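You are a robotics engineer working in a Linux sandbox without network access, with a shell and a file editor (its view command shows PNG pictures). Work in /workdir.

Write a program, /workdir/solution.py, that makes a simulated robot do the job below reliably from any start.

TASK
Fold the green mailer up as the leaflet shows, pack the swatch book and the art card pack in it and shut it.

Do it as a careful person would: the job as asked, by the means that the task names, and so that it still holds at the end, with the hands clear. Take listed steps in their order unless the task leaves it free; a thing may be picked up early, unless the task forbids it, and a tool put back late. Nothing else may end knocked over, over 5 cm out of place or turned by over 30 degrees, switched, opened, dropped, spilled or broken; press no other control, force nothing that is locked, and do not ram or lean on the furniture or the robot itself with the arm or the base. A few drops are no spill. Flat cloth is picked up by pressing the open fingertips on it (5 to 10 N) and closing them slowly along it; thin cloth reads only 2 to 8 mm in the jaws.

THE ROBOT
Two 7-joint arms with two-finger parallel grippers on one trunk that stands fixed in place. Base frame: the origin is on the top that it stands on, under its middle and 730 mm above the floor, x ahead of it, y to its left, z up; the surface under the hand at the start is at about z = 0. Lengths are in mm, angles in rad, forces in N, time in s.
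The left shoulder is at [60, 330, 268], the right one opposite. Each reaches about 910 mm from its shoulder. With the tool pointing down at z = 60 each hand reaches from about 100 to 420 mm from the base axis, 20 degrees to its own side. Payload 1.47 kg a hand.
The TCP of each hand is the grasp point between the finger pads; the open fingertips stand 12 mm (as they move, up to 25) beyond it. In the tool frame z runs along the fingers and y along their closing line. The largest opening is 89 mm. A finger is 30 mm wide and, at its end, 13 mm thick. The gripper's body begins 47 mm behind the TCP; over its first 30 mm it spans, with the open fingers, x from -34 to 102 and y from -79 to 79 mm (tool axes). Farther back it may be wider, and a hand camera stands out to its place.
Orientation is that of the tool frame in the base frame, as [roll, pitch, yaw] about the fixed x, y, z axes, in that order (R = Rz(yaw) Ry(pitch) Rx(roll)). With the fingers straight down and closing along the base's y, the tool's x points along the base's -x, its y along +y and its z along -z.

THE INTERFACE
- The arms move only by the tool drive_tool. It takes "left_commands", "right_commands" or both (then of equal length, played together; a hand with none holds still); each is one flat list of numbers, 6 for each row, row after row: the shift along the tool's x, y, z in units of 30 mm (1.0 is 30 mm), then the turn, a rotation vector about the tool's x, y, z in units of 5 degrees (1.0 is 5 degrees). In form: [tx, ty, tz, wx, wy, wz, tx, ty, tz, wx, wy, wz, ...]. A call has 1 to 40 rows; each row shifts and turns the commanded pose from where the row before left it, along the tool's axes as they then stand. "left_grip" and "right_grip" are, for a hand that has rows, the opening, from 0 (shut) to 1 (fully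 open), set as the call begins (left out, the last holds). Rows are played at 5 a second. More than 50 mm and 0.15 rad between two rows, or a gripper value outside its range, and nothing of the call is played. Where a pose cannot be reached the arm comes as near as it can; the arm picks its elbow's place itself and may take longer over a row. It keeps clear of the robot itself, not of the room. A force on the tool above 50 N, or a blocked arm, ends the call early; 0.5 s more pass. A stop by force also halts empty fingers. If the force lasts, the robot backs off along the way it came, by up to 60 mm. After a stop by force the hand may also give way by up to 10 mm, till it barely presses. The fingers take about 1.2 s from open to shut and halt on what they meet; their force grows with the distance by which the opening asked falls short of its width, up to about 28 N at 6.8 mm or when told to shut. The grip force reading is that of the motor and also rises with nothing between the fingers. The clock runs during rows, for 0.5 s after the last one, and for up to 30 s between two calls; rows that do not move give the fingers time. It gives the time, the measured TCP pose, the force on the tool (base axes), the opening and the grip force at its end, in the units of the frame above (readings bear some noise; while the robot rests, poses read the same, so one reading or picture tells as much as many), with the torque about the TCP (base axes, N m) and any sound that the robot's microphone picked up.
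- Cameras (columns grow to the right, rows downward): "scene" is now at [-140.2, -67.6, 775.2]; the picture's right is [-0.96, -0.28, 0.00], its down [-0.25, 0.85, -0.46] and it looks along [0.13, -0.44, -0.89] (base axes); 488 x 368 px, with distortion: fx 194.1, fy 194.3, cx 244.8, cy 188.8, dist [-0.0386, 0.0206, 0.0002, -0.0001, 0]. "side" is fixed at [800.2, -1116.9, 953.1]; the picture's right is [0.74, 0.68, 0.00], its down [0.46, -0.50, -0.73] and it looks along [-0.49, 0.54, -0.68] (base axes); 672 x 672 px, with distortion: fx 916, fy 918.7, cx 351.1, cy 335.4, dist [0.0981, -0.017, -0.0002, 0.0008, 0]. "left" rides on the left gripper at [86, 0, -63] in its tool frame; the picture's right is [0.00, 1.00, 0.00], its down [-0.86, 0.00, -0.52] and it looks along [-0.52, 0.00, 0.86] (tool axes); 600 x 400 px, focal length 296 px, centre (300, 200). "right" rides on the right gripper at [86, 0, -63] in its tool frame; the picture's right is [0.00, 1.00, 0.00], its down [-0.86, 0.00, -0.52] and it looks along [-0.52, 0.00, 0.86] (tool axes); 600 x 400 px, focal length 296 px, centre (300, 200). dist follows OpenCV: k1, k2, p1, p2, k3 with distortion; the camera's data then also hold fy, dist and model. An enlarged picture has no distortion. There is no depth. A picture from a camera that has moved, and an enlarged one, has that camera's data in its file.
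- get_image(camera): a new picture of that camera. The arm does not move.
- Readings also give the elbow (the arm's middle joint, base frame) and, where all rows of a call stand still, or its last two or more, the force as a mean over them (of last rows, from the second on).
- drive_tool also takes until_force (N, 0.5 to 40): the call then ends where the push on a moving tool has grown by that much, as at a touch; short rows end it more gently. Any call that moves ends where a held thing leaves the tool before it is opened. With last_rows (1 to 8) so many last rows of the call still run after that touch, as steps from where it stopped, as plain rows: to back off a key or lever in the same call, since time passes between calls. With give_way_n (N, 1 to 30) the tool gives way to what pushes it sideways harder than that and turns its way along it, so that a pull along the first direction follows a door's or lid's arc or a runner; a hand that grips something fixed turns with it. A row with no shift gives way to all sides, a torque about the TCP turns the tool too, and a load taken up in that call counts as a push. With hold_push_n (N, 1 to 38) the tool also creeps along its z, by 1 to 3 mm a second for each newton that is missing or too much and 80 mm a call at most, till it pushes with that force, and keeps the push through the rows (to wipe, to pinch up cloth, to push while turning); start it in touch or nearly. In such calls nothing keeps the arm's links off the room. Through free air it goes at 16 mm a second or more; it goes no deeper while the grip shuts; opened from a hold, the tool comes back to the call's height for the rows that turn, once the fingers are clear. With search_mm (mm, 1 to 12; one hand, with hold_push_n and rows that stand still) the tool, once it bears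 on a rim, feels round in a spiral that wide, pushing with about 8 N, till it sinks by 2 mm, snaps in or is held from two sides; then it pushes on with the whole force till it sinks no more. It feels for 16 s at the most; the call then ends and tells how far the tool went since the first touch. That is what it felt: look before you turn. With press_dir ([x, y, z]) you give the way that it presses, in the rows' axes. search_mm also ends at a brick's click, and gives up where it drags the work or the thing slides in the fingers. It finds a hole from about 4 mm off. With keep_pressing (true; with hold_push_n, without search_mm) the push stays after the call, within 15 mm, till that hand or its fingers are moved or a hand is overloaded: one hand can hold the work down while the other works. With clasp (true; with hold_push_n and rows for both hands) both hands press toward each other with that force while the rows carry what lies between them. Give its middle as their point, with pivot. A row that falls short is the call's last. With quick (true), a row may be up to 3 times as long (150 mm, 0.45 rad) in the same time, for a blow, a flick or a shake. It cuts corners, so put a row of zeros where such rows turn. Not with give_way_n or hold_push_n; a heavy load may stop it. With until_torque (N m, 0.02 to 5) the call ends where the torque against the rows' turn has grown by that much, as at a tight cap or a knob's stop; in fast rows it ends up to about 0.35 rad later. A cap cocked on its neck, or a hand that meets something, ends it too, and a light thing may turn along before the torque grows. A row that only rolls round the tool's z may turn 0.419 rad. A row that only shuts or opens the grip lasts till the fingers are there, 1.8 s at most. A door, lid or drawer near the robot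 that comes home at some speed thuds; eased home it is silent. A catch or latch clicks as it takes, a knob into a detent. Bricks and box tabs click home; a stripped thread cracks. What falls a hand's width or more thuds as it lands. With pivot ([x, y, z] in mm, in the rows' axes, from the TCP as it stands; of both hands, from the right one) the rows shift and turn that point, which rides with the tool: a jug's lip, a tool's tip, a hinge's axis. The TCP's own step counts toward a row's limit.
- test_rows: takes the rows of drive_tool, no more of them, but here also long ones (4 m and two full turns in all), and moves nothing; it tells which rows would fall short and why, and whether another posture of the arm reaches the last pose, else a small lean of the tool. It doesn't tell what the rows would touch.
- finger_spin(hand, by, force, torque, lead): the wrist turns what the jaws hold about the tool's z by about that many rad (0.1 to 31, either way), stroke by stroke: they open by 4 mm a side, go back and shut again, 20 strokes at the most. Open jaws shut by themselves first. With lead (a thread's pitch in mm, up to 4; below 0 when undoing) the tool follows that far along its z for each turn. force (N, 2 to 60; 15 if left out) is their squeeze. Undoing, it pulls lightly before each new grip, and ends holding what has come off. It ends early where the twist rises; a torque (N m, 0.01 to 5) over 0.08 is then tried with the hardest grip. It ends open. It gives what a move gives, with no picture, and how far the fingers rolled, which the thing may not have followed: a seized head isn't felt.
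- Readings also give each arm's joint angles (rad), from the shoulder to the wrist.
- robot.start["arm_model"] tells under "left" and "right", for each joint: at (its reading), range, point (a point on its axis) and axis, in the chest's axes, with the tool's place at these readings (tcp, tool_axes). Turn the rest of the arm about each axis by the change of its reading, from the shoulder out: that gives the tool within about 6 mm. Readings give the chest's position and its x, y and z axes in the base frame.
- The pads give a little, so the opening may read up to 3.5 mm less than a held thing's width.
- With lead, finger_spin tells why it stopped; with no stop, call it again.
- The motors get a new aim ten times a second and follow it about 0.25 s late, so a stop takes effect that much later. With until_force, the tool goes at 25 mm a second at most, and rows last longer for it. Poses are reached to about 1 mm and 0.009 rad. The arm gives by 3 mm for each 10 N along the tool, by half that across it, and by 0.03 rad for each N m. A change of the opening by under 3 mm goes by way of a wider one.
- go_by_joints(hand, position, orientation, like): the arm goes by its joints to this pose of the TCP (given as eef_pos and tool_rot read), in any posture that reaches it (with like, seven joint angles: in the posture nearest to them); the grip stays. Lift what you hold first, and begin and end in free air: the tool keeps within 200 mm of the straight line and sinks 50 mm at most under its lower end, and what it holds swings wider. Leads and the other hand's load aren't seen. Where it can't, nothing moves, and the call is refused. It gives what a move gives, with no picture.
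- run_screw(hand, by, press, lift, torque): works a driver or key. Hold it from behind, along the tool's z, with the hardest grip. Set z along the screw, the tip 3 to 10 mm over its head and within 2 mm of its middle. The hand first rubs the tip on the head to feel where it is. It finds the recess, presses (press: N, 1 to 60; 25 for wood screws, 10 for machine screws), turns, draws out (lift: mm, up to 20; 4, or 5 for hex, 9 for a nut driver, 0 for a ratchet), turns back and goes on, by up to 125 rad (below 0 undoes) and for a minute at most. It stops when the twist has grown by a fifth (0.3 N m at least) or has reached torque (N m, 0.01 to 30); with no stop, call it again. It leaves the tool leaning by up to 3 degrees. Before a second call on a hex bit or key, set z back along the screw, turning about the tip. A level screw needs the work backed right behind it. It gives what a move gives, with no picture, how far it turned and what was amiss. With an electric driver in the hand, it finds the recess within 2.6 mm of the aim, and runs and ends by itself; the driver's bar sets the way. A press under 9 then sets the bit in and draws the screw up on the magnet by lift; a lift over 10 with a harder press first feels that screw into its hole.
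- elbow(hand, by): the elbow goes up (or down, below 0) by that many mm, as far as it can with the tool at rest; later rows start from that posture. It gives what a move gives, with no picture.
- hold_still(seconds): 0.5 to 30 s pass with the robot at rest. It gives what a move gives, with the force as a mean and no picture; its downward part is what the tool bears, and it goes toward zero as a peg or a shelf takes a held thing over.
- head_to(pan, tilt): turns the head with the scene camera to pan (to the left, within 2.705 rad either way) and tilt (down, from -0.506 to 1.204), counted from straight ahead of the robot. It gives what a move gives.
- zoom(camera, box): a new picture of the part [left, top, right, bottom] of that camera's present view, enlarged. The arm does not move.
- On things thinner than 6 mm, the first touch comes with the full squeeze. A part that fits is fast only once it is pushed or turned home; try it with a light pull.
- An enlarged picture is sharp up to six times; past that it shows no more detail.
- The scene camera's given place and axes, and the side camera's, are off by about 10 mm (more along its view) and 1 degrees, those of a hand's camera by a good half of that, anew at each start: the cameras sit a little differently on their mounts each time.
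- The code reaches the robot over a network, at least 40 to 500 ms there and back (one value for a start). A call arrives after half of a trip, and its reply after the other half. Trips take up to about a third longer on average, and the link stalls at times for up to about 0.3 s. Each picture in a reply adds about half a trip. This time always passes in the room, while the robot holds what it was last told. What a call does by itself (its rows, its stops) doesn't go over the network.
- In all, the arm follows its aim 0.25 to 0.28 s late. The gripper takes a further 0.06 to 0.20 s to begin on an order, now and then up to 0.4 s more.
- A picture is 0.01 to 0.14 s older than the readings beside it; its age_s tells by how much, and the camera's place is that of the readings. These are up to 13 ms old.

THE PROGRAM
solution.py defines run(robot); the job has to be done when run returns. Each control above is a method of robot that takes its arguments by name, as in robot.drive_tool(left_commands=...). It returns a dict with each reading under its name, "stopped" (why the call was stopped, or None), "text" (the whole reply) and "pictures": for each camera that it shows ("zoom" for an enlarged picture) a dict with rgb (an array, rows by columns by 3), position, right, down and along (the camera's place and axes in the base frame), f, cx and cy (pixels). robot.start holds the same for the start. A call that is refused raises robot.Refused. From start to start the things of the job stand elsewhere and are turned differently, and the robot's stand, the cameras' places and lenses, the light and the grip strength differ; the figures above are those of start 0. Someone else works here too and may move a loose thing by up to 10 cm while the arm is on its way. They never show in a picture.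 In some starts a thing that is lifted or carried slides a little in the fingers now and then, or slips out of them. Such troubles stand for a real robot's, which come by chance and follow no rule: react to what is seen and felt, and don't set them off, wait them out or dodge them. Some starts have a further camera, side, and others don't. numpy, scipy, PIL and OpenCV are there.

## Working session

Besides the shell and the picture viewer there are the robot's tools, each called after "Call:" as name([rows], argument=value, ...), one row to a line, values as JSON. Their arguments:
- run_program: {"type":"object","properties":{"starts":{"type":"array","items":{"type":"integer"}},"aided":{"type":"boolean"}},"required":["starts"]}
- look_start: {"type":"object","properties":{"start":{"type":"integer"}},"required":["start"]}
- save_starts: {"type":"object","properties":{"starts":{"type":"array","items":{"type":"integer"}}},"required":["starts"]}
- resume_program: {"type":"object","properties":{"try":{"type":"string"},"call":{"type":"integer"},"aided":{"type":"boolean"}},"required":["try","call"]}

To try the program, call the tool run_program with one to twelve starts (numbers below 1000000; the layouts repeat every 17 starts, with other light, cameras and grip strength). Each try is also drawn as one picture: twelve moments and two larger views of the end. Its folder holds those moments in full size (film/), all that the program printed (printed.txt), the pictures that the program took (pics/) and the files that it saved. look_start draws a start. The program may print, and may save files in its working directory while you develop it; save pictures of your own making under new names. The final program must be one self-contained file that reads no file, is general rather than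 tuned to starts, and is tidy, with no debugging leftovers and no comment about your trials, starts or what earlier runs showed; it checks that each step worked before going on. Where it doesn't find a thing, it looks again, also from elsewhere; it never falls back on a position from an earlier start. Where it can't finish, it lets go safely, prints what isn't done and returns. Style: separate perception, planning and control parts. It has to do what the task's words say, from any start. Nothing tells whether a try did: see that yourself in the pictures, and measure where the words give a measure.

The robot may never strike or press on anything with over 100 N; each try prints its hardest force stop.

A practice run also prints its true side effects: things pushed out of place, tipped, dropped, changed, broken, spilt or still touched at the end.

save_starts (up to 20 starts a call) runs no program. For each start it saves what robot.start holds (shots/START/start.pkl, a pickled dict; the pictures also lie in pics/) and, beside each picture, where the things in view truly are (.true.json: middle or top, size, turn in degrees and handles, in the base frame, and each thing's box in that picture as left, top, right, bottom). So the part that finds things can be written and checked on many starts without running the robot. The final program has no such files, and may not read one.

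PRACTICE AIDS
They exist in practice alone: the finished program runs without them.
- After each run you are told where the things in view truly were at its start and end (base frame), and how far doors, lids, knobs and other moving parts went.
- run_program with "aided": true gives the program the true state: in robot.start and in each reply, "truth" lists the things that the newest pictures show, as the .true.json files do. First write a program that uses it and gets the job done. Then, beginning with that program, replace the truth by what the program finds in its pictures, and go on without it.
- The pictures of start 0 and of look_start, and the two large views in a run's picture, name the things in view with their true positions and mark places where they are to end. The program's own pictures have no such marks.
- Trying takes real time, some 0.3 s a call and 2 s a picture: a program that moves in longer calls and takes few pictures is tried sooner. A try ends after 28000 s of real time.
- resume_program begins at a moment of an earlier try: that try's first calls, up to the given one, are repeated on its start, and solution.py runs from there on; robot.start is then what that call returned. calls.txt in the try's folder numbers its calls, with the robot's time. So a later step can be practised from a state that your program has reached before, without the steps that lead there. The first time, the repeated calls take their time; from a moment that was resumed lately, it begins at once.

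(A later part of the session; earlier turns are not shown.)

```bash
cd /workdir; cat src/00_geometry.py src/10_models.py src/32_ways.py
```

```text
"""Fold the green mailer, pack the swatch book and the art card pack in it, and shut it.

Parts: geometry, models, perception, planning, control, and the job itself.
Lengths are in mm and angles in degrees, joint angles in rad. Poses are 4 x 4 matrices.
An arm or a side of the box is +1 (left) or -1 (right).
"""
from contextlib import suppress
from dataclasses import dataclass, field, replace
from functools import partial
from itertools import product

import cv2
import numpy as np
from numpy.linalg import inv, norm
from scipy.linalg import block_diag
from scipy.spatial import ConvexHull
from scipy.spatial.transform import Rotation


class Trouble(Exception):
    """A step could not be planned or did not go as planned."""


# ======================================================================================
# Geometry
# ======================================================================================

X, Y, Z = np.eye(3)


def unit(v):
    return np.asarray(v, float) / norm(v)


def turn(axis, angle):
    return Rotation.from_rotvec(np.asarray(axis, float) * np.radians(angle)).as_matrix()


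def heading(angle):
    return np.array([np.cos(np.radians(angle)), np.sin(np.radians(angle)), 0.0])


def bearing(v):
    return np.degrees(np.arctan2(v[1], v[0]))


def wrap(angle, period=360):
    return (angle + period / 2) % period - period / 2


def pose(axes=np.eye(3), position=(0, 0, 0)):
    out = np.eye(4)
    out[:3, :3], out[:3, 3] = axes, position
    return out


def flat_pose(x, y, yaw):
    return pose(turn(Z, yaw), (x, y, 0))


def turn_about(point, axis, angle):
    axes = turn(axis, angle)
    return pose(axes, point - axes @ point)


def moved(frame, shift):
    return pose(frame[:3, :3], frame[:3, 3] + shift)


def placed(axes, point, feature):
    """The pose with these axes that brings its own point `feature` to `point`."""
    return pose(axes, np.asarray(point, float) - axes @ np.asarray(feature, float))


def apply(frame, points):
    return np.asarray(points, float) @ frame[:3, :3].T + frame[:3, 3]


def axes_from(z, y):
    z = unit(z)
    y = unit(y - z * np.dot(y, z))
    return np.column_stack([np.cross(y, z), y, z])


def difference(a, b):
    """Shift (base axes) and rotation vector (a's axes) that lead from pose a to pose b."""
    return b[:3, 3] - a[:3, 3], Rotation.from_matrix(a[:3, :3].T @ b[:3, :3]).as_rotvec()


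def apart(a, b):
    """How far two poses are from each other, with a turn counted at an arm of 100 mm."""
    shift, spin = difference(a, b)
    return norm(shift) + 100 * norm(spin)


def subdivided(way, step, angle):
    """The way with poses put in between, at most `step` mm and `angle` rad apart."""
    out = [way[0]]
    for a, b in zip(way, way[1:]):
        shift, spin = difference(a, b)
        n = max(1, int(np.ceil(max(norm(shift) / step, norm(spin) / angle) - 1e-6)))
        parts = np.arange(1, n + 1)[:, None] / n
        spins = Rotation.from_rotvec(parts * spin).as_matrix()
        out += [pose(a[:3, :3] @ r, a[:3, 3] + k * shift) for r, k in zip(spins, parts)]
    return out


def segment_distance(points, a, b):
    along = np.clip((points - a) @ (b - a) / np.dot(b - a, b - a), 0, 1)
    return norm(points - a - along[..., None] * (b - a), axis=-1)


def block_corners(block):
    return np.array(list(product(block[0:2], block[2:4], block[4:6])), float)


def block_distance(points, blocks):
    """Signed distance of each point to the nearest block (x0, x1, y0, y1, z0, z1)."""
    out = np.maximum(blocks[:, 0::2] - points[..., None, :], points[..., None, :] - blocks[:, 1::2])
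    return (norm(np.maximum(out, 0), axis=-1) + np.minimum(out.max(-1), 0)).min(-1)


# ======================================================================================
# Models: the robot
# ======================================================================================

ARM_NAME = {1: "left", -1: "right"}
LINKS = np.array([[0, 0, 0], [0, 0, 0], [0, 0, 293], [52.5, 0, 0], [-77.5, 0, 342.5],
                  [0, 0, 0], [-76, 0, 97]], float)
FLANGE_TO_TCP = 149.8
JOINT_LOW = np.array([-3.054, -2.024, -3.054, -0.052, -3.054, -1.658, -3.054])
JOINT_HIGH = np.array([3.054, 2.059, 3.054, 3.159, 3.054, 3.106, 3.054])
FULL_OPENING = 89.0
HAND_CAMERA = np.array([86.0, 0, -63])
MAST = [(np.array([0.0, 0, 0]), np.array([0.0, 0, 55]), 47),
        (np.array([-65.0, 0, 78]), np.array([52.0, 0, 78]), 34),
        (np.array([10.0, 0, 90]), np.array([-150.0, 0, 700]), 22)]


def shoulder(arm):
    return np.array([60.0, 330.0 * arm, 268.0])


def column(arm):
    """The fixed post under a shoulder as a capsule."""
    return shoulder(arm) * [1, 1, 0], shoulder(arm), 63


def kinematics(arm, joints):
    """Tool axes, TCP, joint axes and joint points for a batch of postures (n x 7)."""
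    n = len(joints)
    axes, point = np.tile(np.eye(3), (n, 1, 1)), np.tile(shoulder(arm), (n, 1))
    joint_axes, joint_points = np.empty((n, 7, 3)), np.empty((n, 7, 3))
    cos, sin = np.cos(joints)[..., None], np.sin(joints)[..., None]
    for i in range(7):
        point = point + axes @ LINKS[i]
        a, b, about, sign = (2, 0, 1, 1) if i % 2 else (0, 1, 2, -arm)
        joint_axes[:, i], joint_points[:, i] = sign * axes[:, :, about], point
        u, v = axes[:, :, a].copy(), axes[:, :, b].copy()
        axes[:, :, a] = cos[:, i] * u + sign * sin[:, i] * v
        axes[:, :, b] = cos[:, i] * v - sign * sin[:, i] * u
    return axes * [-1, -1, 1], point + axes[:, :, 2] * FLANGE_TO_TCP, joint_axes, joint_points


def arm_balls(arm, joints):
    """Centres (n x k x 3) and radii of balls that fill an arm from shoulder to palm."""
    axes, tcp, joint_axes, points = kinematics(arm, joints)
    side, tool = -arm * joint_axes, axes[:, :, 2]
    forearm = points[:, 5] - 250 * side[:, 4]
    spine = [(points[:, 1], 0, 0), (points[:, 1] + 75 * side[:, 1], 54, 1),
             (points[:, 1] + 130 * side[:, 2], 58, 2), (points[:, 2] - 80 * side[:, 2], 55, 2),
             (points[:, 3] + 50 * side[:, 3], 52, 2), (points[:, 3] - 70 * side[:, 3], 50, 3),
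             (forearm - 50 * side[:, 3], 50, 3), (forearm + 90 * side[:, 4], 48, 2),
             (points[:, 5] - 70 * side[:, 5] - 70 * side[:, 4], 40, 3), (points[:, 5] - 60 * side[:, 5], 42, 2),
             (points[:, 5] + 35 * side[:, 5], 48, 2), (points[:, 6] - 100 * tool, 46, 2), (tcp - 105 * tool, 48, 4)]
    centres, radii = [], []
    for (a, _, _), (b, radius, count) in zip(spine, spine[1:]):
        centres += [a + k / count * (b - a) for k in range(1, count + 1)]
        radii += [radius] * count
    return np.stack(centres, 1), np.array(radii, float)


def tip_length(opening):
    """How far the fingertips stand beyond the TCP."""
    return np.sqrt(55 ** 2 - (opening / 2 - 8.985) ** 2) - 29.84


TIP = tip_length(0)


def hand_blocks(opening):
    """The gripper with its camera as blocks in the tool frame."""
    t, o = tip_length(opening), opening / 2
    blocks = [[-22, 28, -51, 51, -100, -47], [-31, 36, -52, 52, -165, -100], [-56, -30, -15, 15, -124, -80],
              [70, 108, -15, 15, -100, -50], [31, 80, -8, 8, -130, -85]]
    finger = [(16, o, o + 6.3, t - 40, t), (8, o, o + 13, t - 40, t - 8), (14, o, o + 16, t - 55, t - 40),
              (14, o + 4, o + 30, t - 68, t - 54), (7, 64, 85, -76, -44), (7, 50, 70, -90, -72)]
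    for side, (x, y0, y1, z0, z1) in product((1, -1), finger):
        blocks.append([-x, x, *sorted((side * y0, side * y1)), z0, z1])
    return np.array(blocks, float)


def hand_balls(axes, tcp, opening):
    """Centres (n x k x 3) and radii of balls that fill the gripper at n poses."""
    t, o = tip_length(opening), opening / 2
    balls = [(0, 0, -75, 42), (-40, 0, -100, 24), (55, 0, -105, 20), (89, 0, -75, 28)]
    for side in (1, -1):
        balls += [(0, side * (o + 3), t - 14, 15), (0, side * (o + 8), t - 45, 18), (0, side * 62, -62, 24)]
    balls = np.array(balls)
    return balls[:, :3] @ axes.transpose(0, 2, 1) + tcp[:, None], balls[:, 3]


def all_balls(arm, joints, opening):
    """Centres and radii of the balls that fill an arm and its hand in one posture."""
    parts = arm_balls(arm, joints[None]), hand_balls(*kinematics(arm, joints[None])[:2], opening)
    return np.vstack([centres[0] for centres, _ in parts]), np.concatenate([radii for _, radii in parts])


# ======================================================================================
# Models: the mailer and the things that go in it
# ======================================================================================
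# The mailer's frame lies under the middle of its base: x along the long side, y toward
# the lid. Each panel is described where it lies in the flat blank.

CARD = 3.0
HALF_LENGTH, HALF_DEPTH = 88.3, 54.0
FRONT_EDGE, LID_CREASE, TUCK_CREASE, TUCK_EDGE = -114.0, 115.2, 219.5, 274.0
EAR_CREASE, WING_CREASE, FLAP_EDGE = 84.8, 77.0, 217.4
BLANK_MIDDLE = np.array([0.0, 45, 0])
EARS, SIDE_PANELS = ("back ear", "front ear"), ("outer", "top", "inner")

# Each thing's frame lies under its middle, with x along its long side.
ITEMS = ("swatch book", "art card pack")
ITEM_SIZE = np.array([92.0, 53.0, 17.5])
ITEM_POINTS = np.array(list(product(np.linspace(-0.5, 0.5, 7), np.linspace(-0.5, 0.5, 4), (0, 1)))) * ITEM_SIZE


@dataclass
class Panel:
    parent: str
    hinge: np.ndarray
    axis: np.ndarray
    outline: np.ndarray

    def samples(self, step):
        """Points that cover the panel's middle plane, its rim included."""
        low, high = self.outline.min(0), self.outline.max(0)
        contour = self.outline.astype(np.float32)
        points = [p for p in product(np.arange(low[0], high[0], step), np.arange(low[1], high[1], step))
                  if cv2.pointPolygonTest(contour, p, False) > 0]
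        for a, b in zip(self.outline, np.roll(self.outline, -1, 0)):
            points += list(np.linspace(a, b, int(norm(b - a) / step) + 1, endpoint=False))
        return np.column_stack([points, np.full(len(points), CARD / 2)])


def sided(name, side):
    return f"{name} {ARM_NAME[side]}"


def make_panels():
    """The panels, parents first, with outlines that run counter-clockwise."""
    def panel(parent, hinge, axis, outline):
        outline = np.array(outline, float)
        if cv2.contourArea(outline.astype(np.float32), True) < 0:
            outline = outline[::-1]
        return Panel(parent, np.array([*hinge, CARD / 2]), axis, outline)

    def symmetric(half, flip):
        return half + [tuple(np.multiply(p, flip)) for p in half[::-1]]

    def across(*half):
        return symmetric(list(half), (-1, 1))

    panels = {
        "base": panel("", (0, 0), X, across((HALF_LENGTH, -HALF_DEPTH), (HALF_LENGTH, HALF_DEPTH))),
        "front": panel("base", (0, -HALF_DEPTH), -X, across(
            (EAR_CREASE, -HALF_DEPTH), (EAR_CREASE, FRONT_EDGE), (10, FRONT_EDGE), (8.5, -108.5), (3.5, -104.5))),
        "back": panel("base", (0, HALF_DEPTH), X, across((EAR_CREASE, HALF_DEPTH), (EAR_CREASE, LID_CREASE))),
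        "lid": panel("back", (0, LID_CREASE), X, across((WING_CREASE, LID_CREASE), (WING_CREASE, TUCK_CREASE))),
        "tuck": panel("lid", (0, TUCK_CREASE), X, across((72, TUCK_CREASE), (72, 255), (67, 267.5), (55, TUCK_EDGE))),
    }
    ear = [(EAR_CREASE, 56), (134.3, 56), (134.3, 97.5), (109.3, 110.8), (EAR_CREASE, 113)]
    wing = [(WING_CREASE, 117), (88, 119.5), (99, 126.5), (117, 145), (128.3, 163), (128.3, 194.3), (WING_CREASE, 212)]
    inner = [(156.1, 51.2), (215, 48.3)]
    for side in (1, -1):
        for name, parent, outline in (
                ("back ear", "back", ear),
                ("front ear", "front", [(x, -y) for x, y in ear]),
                ("wing", "lid", wing),
                ("outer", "base", symmetric([(HALF_LENGTH, 55), (149.3, 55)], (1, -1))),
                ("top", sided("outer", side), symmetric([(149.3, 51), (156.1, 51)], (1, -1))),
                ("inner", sided("top", side), symmetric(inner, (1, -1)))):
            panels[sided(name, side)] = panel(parent, (side * outline[0][0], 0), -side * Y,
                                              [(side * x, y) for x, y in outline])
    return panels


PANELS = make_panels()
FOLDS = list(PANELS)[1:]
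PANEL_POINTS = {name: panel.samples(12) for name, panel in PANELS.items()}
BLANK_POINTS = np.vstack([panel.samples(25) for panel in PANELS.values()])


def panel_frame(name, folds):
    """Takes a panel from its place in the flat blank to its place at these folds."""
    panel = PANELS[name]
    if not panel.parent:
        return np.eye(4)
    return panel_frame(panel.parent, folds) @ turn_about(panel.hinge, panel.axis, folds.get(name, 0))


@dataclass
class Mailer:
    frame: np.ndarray
    folds: dict = field(default_factory=lambda: dict.fromkeys(FOLDS, 0.0))

    @property
    def centre(self):
        return self.frame[:3, 3]

    @property
    def yaw(self):
        return bearing(self.frame[:3, 0])

    def folded(self, folds):
        return Mailer(self.frame, {**self.folds, **folds})

    def frames(self):
        out = {}
        for name, panel in PANELS.items():
            out[name] = (out[panel.parent] @ turn_about(panel.hinge, panel.axis, self.folds[name])
                         if panel.parent else self.frame)
        return np.array(list(out.values()))

    def points(self):
        return np.vstack([apply(frame, PANEL_POINTS[name]) for name, frame in zip(PANELS, self.frames())])


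# ======================================================================================
# Planning: the ways of the hands on the mailer
# ======================================================================================
# Ways are laid out in the mailer's frame with the left hand at work and the right one
# holding, and are mirrored for the other side. Card springs back to a little over half
# of the angle that it was bent to, so each crease is bent far past the angle it is to keep.

FINGERTIP = np.array([0, 0, TIP])
CAMERA_EDGE, FAR_EDGE = FINGERTIP + 16 * X, FINGERTIP - 16 * X
FRONT_CREASE, BACK_CREASE = np.array([0, -HALF_DEPTH, 0]), np.array([0, HALF_DEPTH, 0])
WALL = -FRONT_EDGE - HALF_DEPTH


@dataclass
class Stroke:
    """One move: its way, the mm of each row, the opening set at its start and rows of rest at its end."""
    way: list
    step: float = 30
    opening: float = None
    rest: int = 0


def hand_axes(camera, toward=0, by=0):
    """Fingers down, with the camera toward one heading and the wrist leaning toward another."""
    return turn(heading(toward + 90), by) @ axes_from(-Z, heading(camera - 90))


def rising(direction, angle):
    return direction * np.cos(np.radians(angle)) + Z * np.sin(np.radians(angle))


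def backed(tool, distance):
    return moved(tool, -distance * tool[:3, 2])


def mirrored(tool, side):
    return np.diag([side, 1, 1, 1]) @ tool @ np.diag([1, side, 1, 1])


def laid_out(strokes, frame, side):
    return [replace(stroke, way=[frame @ mirrored(tool, side) for tool in stroke.way]) for stroke in strokes]


def whole_way(strokes):
    return [tool for stroke in strokes for tool in stroke.way]


def station(x, y, yaw, side):
    return flat_pose(x, side * y, 90 + side * (yaw - 90))


def pressing(point, camera, toward=0, by=0):
    return placed(hand_axes(camera, toward, by), point, FINGERTIP)


BASE_PRESS = pressing((-27, 34, CARD), 190, 180, 14)
BACK_PRESS = pressing((62, 88, CARD), 90, 90, 12)
FLAP_PRESS = pressing((-192, -14, CARD), 180, -90, 19)
RIM_PRESS = pressing((84, 0, 66), -90, -90, 10)
LID_PRESS = pressing((0, -38, 68), 0)


def wall_grip(along, height, lean):
    """A grip on the front wall from its edge, in the frame of the flat blank."""
    return placed(axes_from(turn(Z, -lean) @ Y, Z), FRONT_CREASE + (along, -height, CARD / 2), FINGERTIP)


SWING_GRIP, HOLDING_GRIP = wall_grip(-55, 22, 5), wall_grip(-48, 24, 7)


def held(frame, angle, grip):
    """The pose of the hand that holds the front wall at this angle."""
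    return frame @ panel_frame("front", {"front": angle}) @ grip


def over_wall(tool, frame):
    """The way from a grip on the front wall up into free air."""
    return [backed(tool, 48), moved(backed(tool, 85), -30 * frame[:3, 1])]


def at_front_edge(gap, height=0):
    return placed(hand_axes(90), (22, FRONT_EDGE - gap, height), CAMERA_EDGE)


def front_lift():
    """Rubs the flat front wall up by its edge, gets under it and pushes it over."""
    def pushing(offset, aside=0):
        return placed(hand_axes(90, 0, 12 * aside), FRONT_CREASE + offset + (44 + 18 * aside) * X, CAMERA_EDGE)

    rub = [placed(hand_axes(90), FRONT_CREASE + 22 * X + 50 * rising(-Y, a) + (3 * a / 38 - 3) * Z, CAMERA_EDGE)
           for a in (0, 9, 18, 28, 38)]
    under = [pushing(np.array([0, -out, up])) for out, up in
             ((68, 25), (66, 2), (54, 2), (52, 12), (49, 20), (44, 28), (37, 34))]
    arc = [pushing(38 * rising(-Y, a) + 1.5 * rising(-Y, a - 90) + 1.5 * Z, 1) for a in np.linspace(90, 150, 6)]
    clear = moved(arc[0], -25 * Y)
    return [Stroke(rub[:1]), Stroke(rub[1:], 12), Stroke([moved(rub[-1], -18 * Y)] + under[:2]),
            Stroke(under[2:] + [pushing(np.array([0, -20, 38]), 0.5)] + arc, 12),
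            Stroke(arc[::-1] + [clear, moved(clear, 70 * Z)], 20)]


def front_push(angle):
    """Pushes a front wall that stands at this angle over again."""
    def pushing(offset):
        return pressing(FRONT_CREASE + offset + (22, -16, 0), 50)

    edge = WALL * rising(-Y, angle)
    outside = pushing(edge - 9 * Y - 14 * Z)
    arc = [pushing(42 * rising(-Y, a) + 1.5 * rising(-Y, a - 90) + 1.5 * Z) for a in (90, 110, 125, 135, 150)]
    return [Stroke([moved(outside, 60 * Z), outside], opening=0), Stroke(arc, 10),
            Stroke(arc[::-1] + [pushing(np.array([0, -24, 48])), pushing(np.array([0, -28, 110]))], 20)]


def base_swing(grip):
    """For the holding hand: swings the base up about the pinned back wall, half way back, and down."""
    def swung(angle, wall):
        return held(inv(panel_frame("back", {"back": angle})), wall - angle, grip)

    up = [swung(a, 90 - a / 8) for a in range(0, 81, 10)]
    down = [swung(a, 90) for a in (30, 15, 0)] + [swung(0, a) for a in (104, 85)]
    return [Stroke(up, 15), Stroke(up[7:4:-1] + [swung(42, 85)], 20), Stroke(down, 20)]


def off_back_wall():
    return [Stroke([moved(BACK_PRESS, shift) for shift in ((0, 0, 25), (60, 0, 50), (170, -110, 150))])]


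def back_push(folds):
    """Gets behind the tuck flap, stands the lid up and pushes the back wall over.

    Gives the strokes up to the hard part, the single poses of that part, and the way out."""
    def pushing(radius, angle, drop=0, lean=0):
        aside = np.interp(angle, (35, 55, 110, 138), (-10, 20, 20, 0))
        point = BACK_CREASE + (aside, 0, 1.5 - drop) + radius * rising(Y, angle) + 2 * rising(Y, angle - 90)
        return placed(hand_axes(90, 90, lean), point, FAR_EDGE)

    edge = apply(panel_frame("tuck", folds), (0, TUCK_EDGE, 0)) - BACK_CREASE
    first = min(np.degrees(np.arctan2(edge[2], edge[1])) - 2, 78)
    behind = moved(pushing(222, first, 35), 12 * Y)
    upright_lid = [pushing(220, a, 35) for a in np.linspace(first, 85, 6)]
    slide_down = [pushing(170, 100, 0, 10), pushing(120, 110, 0, 12), pushing(70, 112, 0, 12), pushing(55, 112, 0, 12)]
    hard = [pushing(55, a, drop) for a, drop in ((152, 6), (155, 7), (157, 8), (159, 9))]
    ease = [pushing(55, a, 0, lean) for a, lean in ((140, 0), (125, 8), (110, 14), (95, 20))] + [pushing(60, 70, 0, 25)]
    over = [pushing(120, 66, 0, 25), pushing(200, 70, 0, 15), pushing(260, 72), moved(pushing(260, 72), -150 * Y)]
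    return ([Stroke([moved(behind, 80 * Z), behind], opening=0), Stroke(upright_lid + slide_down, 15),
             Stroke([pushing(55, 125, 0, 5), pushing(55, 138), pushing(55, 148, 4)], 8)],
            [Stroke(hard, 4)], [Stroke(ease, 12), Stroke(over, 20)])


def against_ear(wall, wall_angle, angle, axes, radius, height):
    """Shut fingers against the outer face of a wall's left ear."""
    name = sided(f"{wall} ear", 1)
    frame = panel_frame(name, {wall: wall_angle, name: angle})
    outward, card = -frame[:3, 2], apply(frame, PANELS[name].samples(5))
    spot = apply(frame, (EAR_CREASE + radius, np.sign(PANELS[wall].hinge[1]) * (HALF_DEPTH + height), 0))
    tool = placed(axes, spot + 45 * outward, FINGERTIP)
    for _ in range(6):
        tool = moved(tool, -outward * (block_distance(apply(inv(tool), card), hand_blocks(0)).min() - CARD / 2))
    return tool


def back_ear_push():
    way = []
    for angle in np.linspace(-42, 172, 15):
        camera, toward, by, radius, height = (np.interp(angle, (0, 80, 130), values) for values in (
            (0, -35, -52), (-8, -45, -57), (34, 33, 34), (46, 35, 31), (20, 30, 36)))
        way.append(against_ear("back", 84, angle, hand_axes(camera, toward, by), radius, height))
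    return [Stroke([moved(way[0], (35, 0, 70)), moved(way[0], (20, 0, 15)), way[0]], opening=0),
            Stroke(way[1:-3], 12), Stroke(way[-3:], 8), Stroke(way[:6:-1] + [moved(way[7], (45, 0, 50))], 20)]


def front_ear_push(wall_angle):
    way = []
    for angle in np.linspace(-15, 172, 13):
        toward, by, radius = (np.interp(angle, (0, 90, 170), values)
                              for values in ((-90, -60, -20), (8, 10, 10), (33, 33, 28)))
        way.append(against_ear("front", wall_angle, angle, hand_axes(0, toward, by), radius, 24))
    return [Stroke([moved(way[0], (10, 0, 70)), way[0]], opening=0),
            Stroke(way[1:-3], 12), Stroke(way[-3:], 8), Stroke(way[:5:-1] + [moved(way[6], (25, 0, 70))], 20)]


def astride(x, z, opening):
    """Fingers astride the left wall, with the inner fingertip at (x, z)."""
    return placed(hand_axes(-90, -90, 12), (x + opening / 2, -4, z), (0, 0, tip_length(opening)))


def under_flap(angle, out=0):
    """Shut fingers under the end of the left side flap."""
    axes = turn(X, np.interp(angle, (20, 70), (0, 12))) @ hand_axes(-90, 0, np.interp(angle, (15, 45), (28, 0)))
    return placed(axes, np.array([HALF_LENGTH + out, -4, 1.5]) + 127 * rising(X, angle), (0, 13, TIP - 26))


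def flap_lift():
    """Waits beside the flat side flap; gets under it; stands it up and lets it spring back."""
    beside, after = under_flap(15, 28), under_flap(30, 15)
    return ([Stroke([moved(beside, 70 * Z), beside], opening=0)], [Stroke([under_flap(16)], 12)],
            [Stroke([under_flap(a) for a in np.linspace(22, 92, 8)], 12),
             Stroke([under_flap(70), under_flap(50), after, moved(after, 80 * Z)], 20)])


def back_nudge():
    """Pushes the lid's wing forward. Only with the back wall upright does its ear fit under the side's rim."""
    behind, ahead = (pressing((117, y, 122), -30, -60, 16) for y in (120, 60))
    return [Stroke([moved(behind, (45, -60, 30)), moved(behind, 45 * X), behind], opening=0), Stroke([ahead], 8),
            Stroke([moved(ahead, 30 * Y)], 4), Stroke([moved(ahead, (45, 30, 0)), moved(ahead, (70, -20, 30))])]


def side_roll(folds):
    """Takes the left side from these folds to upright, and rolls its end in over the ears."""
    def by_outer_finger(x, z, lean, opening):
        return placed(turn(Y, lean) @ astride(0, 0, 0)[:3, :3], (x, -4, z), (0, opening / 2, tip_length(opening)))

    outer = folds[sided("outer", 1)]
    if outer > 75:
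        up = [Stroke([astride(56, 90, 42)], opening=42, rest=3)]
    elif folds[sided("inner", 1)] > 40:
        up = [Stroke([by_outer_finger(160, 110, 36, 86), by_outer_finger(152, 44, 36, 86)], opening=86),
              Stroke([by_outer_finger(90, 44, 36, 86)], 8), Stroke([by_outer_finger(90, 48, 26, 54)], 6, 54, 3)]
    else:
        first = under_flap(max(outer - 20, 16), 12)
        up = [Stroke([moved(first, 70 * Z), first], opening=0),
              Stroke([under_flap(a) for a in np.linspace(max(outer - 10, 22), 90, 6)], 12),
              Stroke([astride(115, 104, 0)]), Stroke([astride(104, 104, 60)], opening=60, rest=3),
              Stroke([astride(72, 104, 60), astride(53, 89, 60), astride(44, 67, 60)], 10)]
    curl = [Stroke([astride(x, z, gap)], 6, opening, rest) for x, z, gap, opening, rest in (
        (46, 44, 56, 56, 3), (56, 28, 42, 42, 3), (68, 20, 27, 27, 3), (75, 18, 17, 14, 4),
        (79, 18, 11, 7, 4), (80, 18, 10, 0, 4), (78, 18, 13, 13, 4), (70, 20, 30, 30, 3))]
    return up + curl[1 if outer > 75 else 0:] + [Stroke([backed(astride(70, 20, 30), 70)])]


def tipped(frame, side, far_side_flat):
    """The mailer tipped so that a finger fits under the edge of one side flap."""
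    heel = 133 if far_side_flat else 92
    return frame @ turn_about(-side * heel * X, -side * Y, np.degrees(43 / (heel + FLAP_EDGE)))


def tuck_roll(folds):
    """Takes the tuck flap by its side and rolls it over."""
    def gripping(angle, lid):
        grip = placed(axes_from(-X, Z), (52, TUCK_CREASE + 33, CARD / 2), FINGERTIP)
        return panel_frame("tuck", {"back": folds["back"], "lid": lid, "tuck": angle}) @ grip

    way = [gripping(a, np.interp(a, (folds["tuck"], 100), (folds["lid"], -15)))
           for a in np.linspace(folds["tuck"], 125, 7)]
    ease = [gripping(100, -10), gripping(69, -10)]
    return [Stroke([moved(way[0], (70, 0, 15))], opening=54, rest=2), Stroke(way[:1]),
            Stroke(way[:1], opening=0, rest=6), Stroke(way[1:], 12), Stroke(ease),
            Stroke(ease[-1:], opening=27, rest=4), Stroke([moved(ease[-1], 90 * X)])]


def wing_fold(folds, pinch):
    """Pushes the lid's wing round from the side; then pinches it toward the lid, to this opening."""
    def beside(before, inward, opening):
        axes = axes_from(-heading(18), -Z)
        point = (WING_CREASE - inward, LID_CREASE + 55, CARD / 2 + before)
        return panel_frame("lid", folds) @ placed(axes, point, (0, 0, tip_length(opening)))

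    push = [beside(before, inward, 0) for before, inward in (
        (-32, -75), (-32, -28), (-14, -28), (6, -28), (20, -26), (30, -14), (34, 0), (32, 14), (28, 22))]
    out = [beside(before, inward, 0) for before, inward in ((34, 0), (34, -25), (30, -48))]
    squeeze = [Stroke([beside(before, inward, opening)], 6, opening, 2) for before, inward, opening in (
        (9, 0, 44), (10, 24, 40), (7, 30, 26), (pinch / 2 - 4, 32, pinch))]
    return [Stroke([moved(push[0], 40 * Z), push[0]], opening=0), Stroke(push[1:], 10), Stroke(out),
            Stroke([beside(9, -42, 44)], opening=44, rest=4), *squeeze,
            Stroke([beside(9, 30, 44), beside(9, -50, 44)], 10, 44)]


def lid_shutting(folds):
    """Takes lid and tuck flap between the fingers, swings them down, lets the flap in and pushes the lid home."""
    def from_above(lid, before, depth, opening):
        point = (0, TUCK_CREASE - depth, CARD / 2 + before)
        frame = panel_frame("lid", {"back": np.interp(lid, (0, 20), (88, 90)), "lid": lid})
        return frame @ placed(axes_from(-Y, -Z), point, (0, 0, tip_length(opening)))

    def on_lid(lid, depth, across, opening):
        axes = axes_from(np.cross(across, X), across)
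        point = apply(panel_frame("lid", {"back": 90, "lid": lid}), (0, TUCK_CREASE - depth, 0))
        return placed(axes, point, (0, opening / 2, tip_length(opening)))

    def spanning(lid, tuck, depth, down):
        now = {"back": 90, "lid": lid, "tuck": tuck}
        span = (apply(panel_frame("lid", now), (0, TUCK_CREASE - depth, 0))
                - apply(panel_frame("tuck", now), (0, TUCK_CREASE + down, 0)))
        return on_lid(lid, depth, unit(span), norm(span)), norm(span)

    now = folds["back"] + folds["lid"] - 88
    take = [Stroke([from_above(now * share, before, depth, opening)], 6, opening, 2)
            for share, before, depth, opening in ((1, 9, 0, 44), (0.5, 11, 18, 40), (0, 13, 27, 30))]
    swing = [from_above(10, 13, 28, 30)] + [spanning(lid, 135, 37, 37)[0] for lid in np.linspace(24, 68, 5)]
    spread = [spanning(68, 120, 35, 34), spanning(68, 104, 32, 30),
              (on_lid(69, 27, rising(Y, 12), 56), 56), (on_lid(70, 25, Y, 66), 66)]
    home = [on_lid(lid, 22, rising(Y, -4), 66) for lid in (78, 84, 90, 94)]
    return [Stroke([from_above(now, 9, -45, 44)], opening=44, rest=4), *take, Stroke(swing, 8),
            *(Stroke([tool], 6, opening) for tool, opening in spread), Stroke(home, 6),
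            Stroke([moved(home[-1], 14 * Z)], 3), Stroke([moved(home[-1], 80 * Z)])]
```

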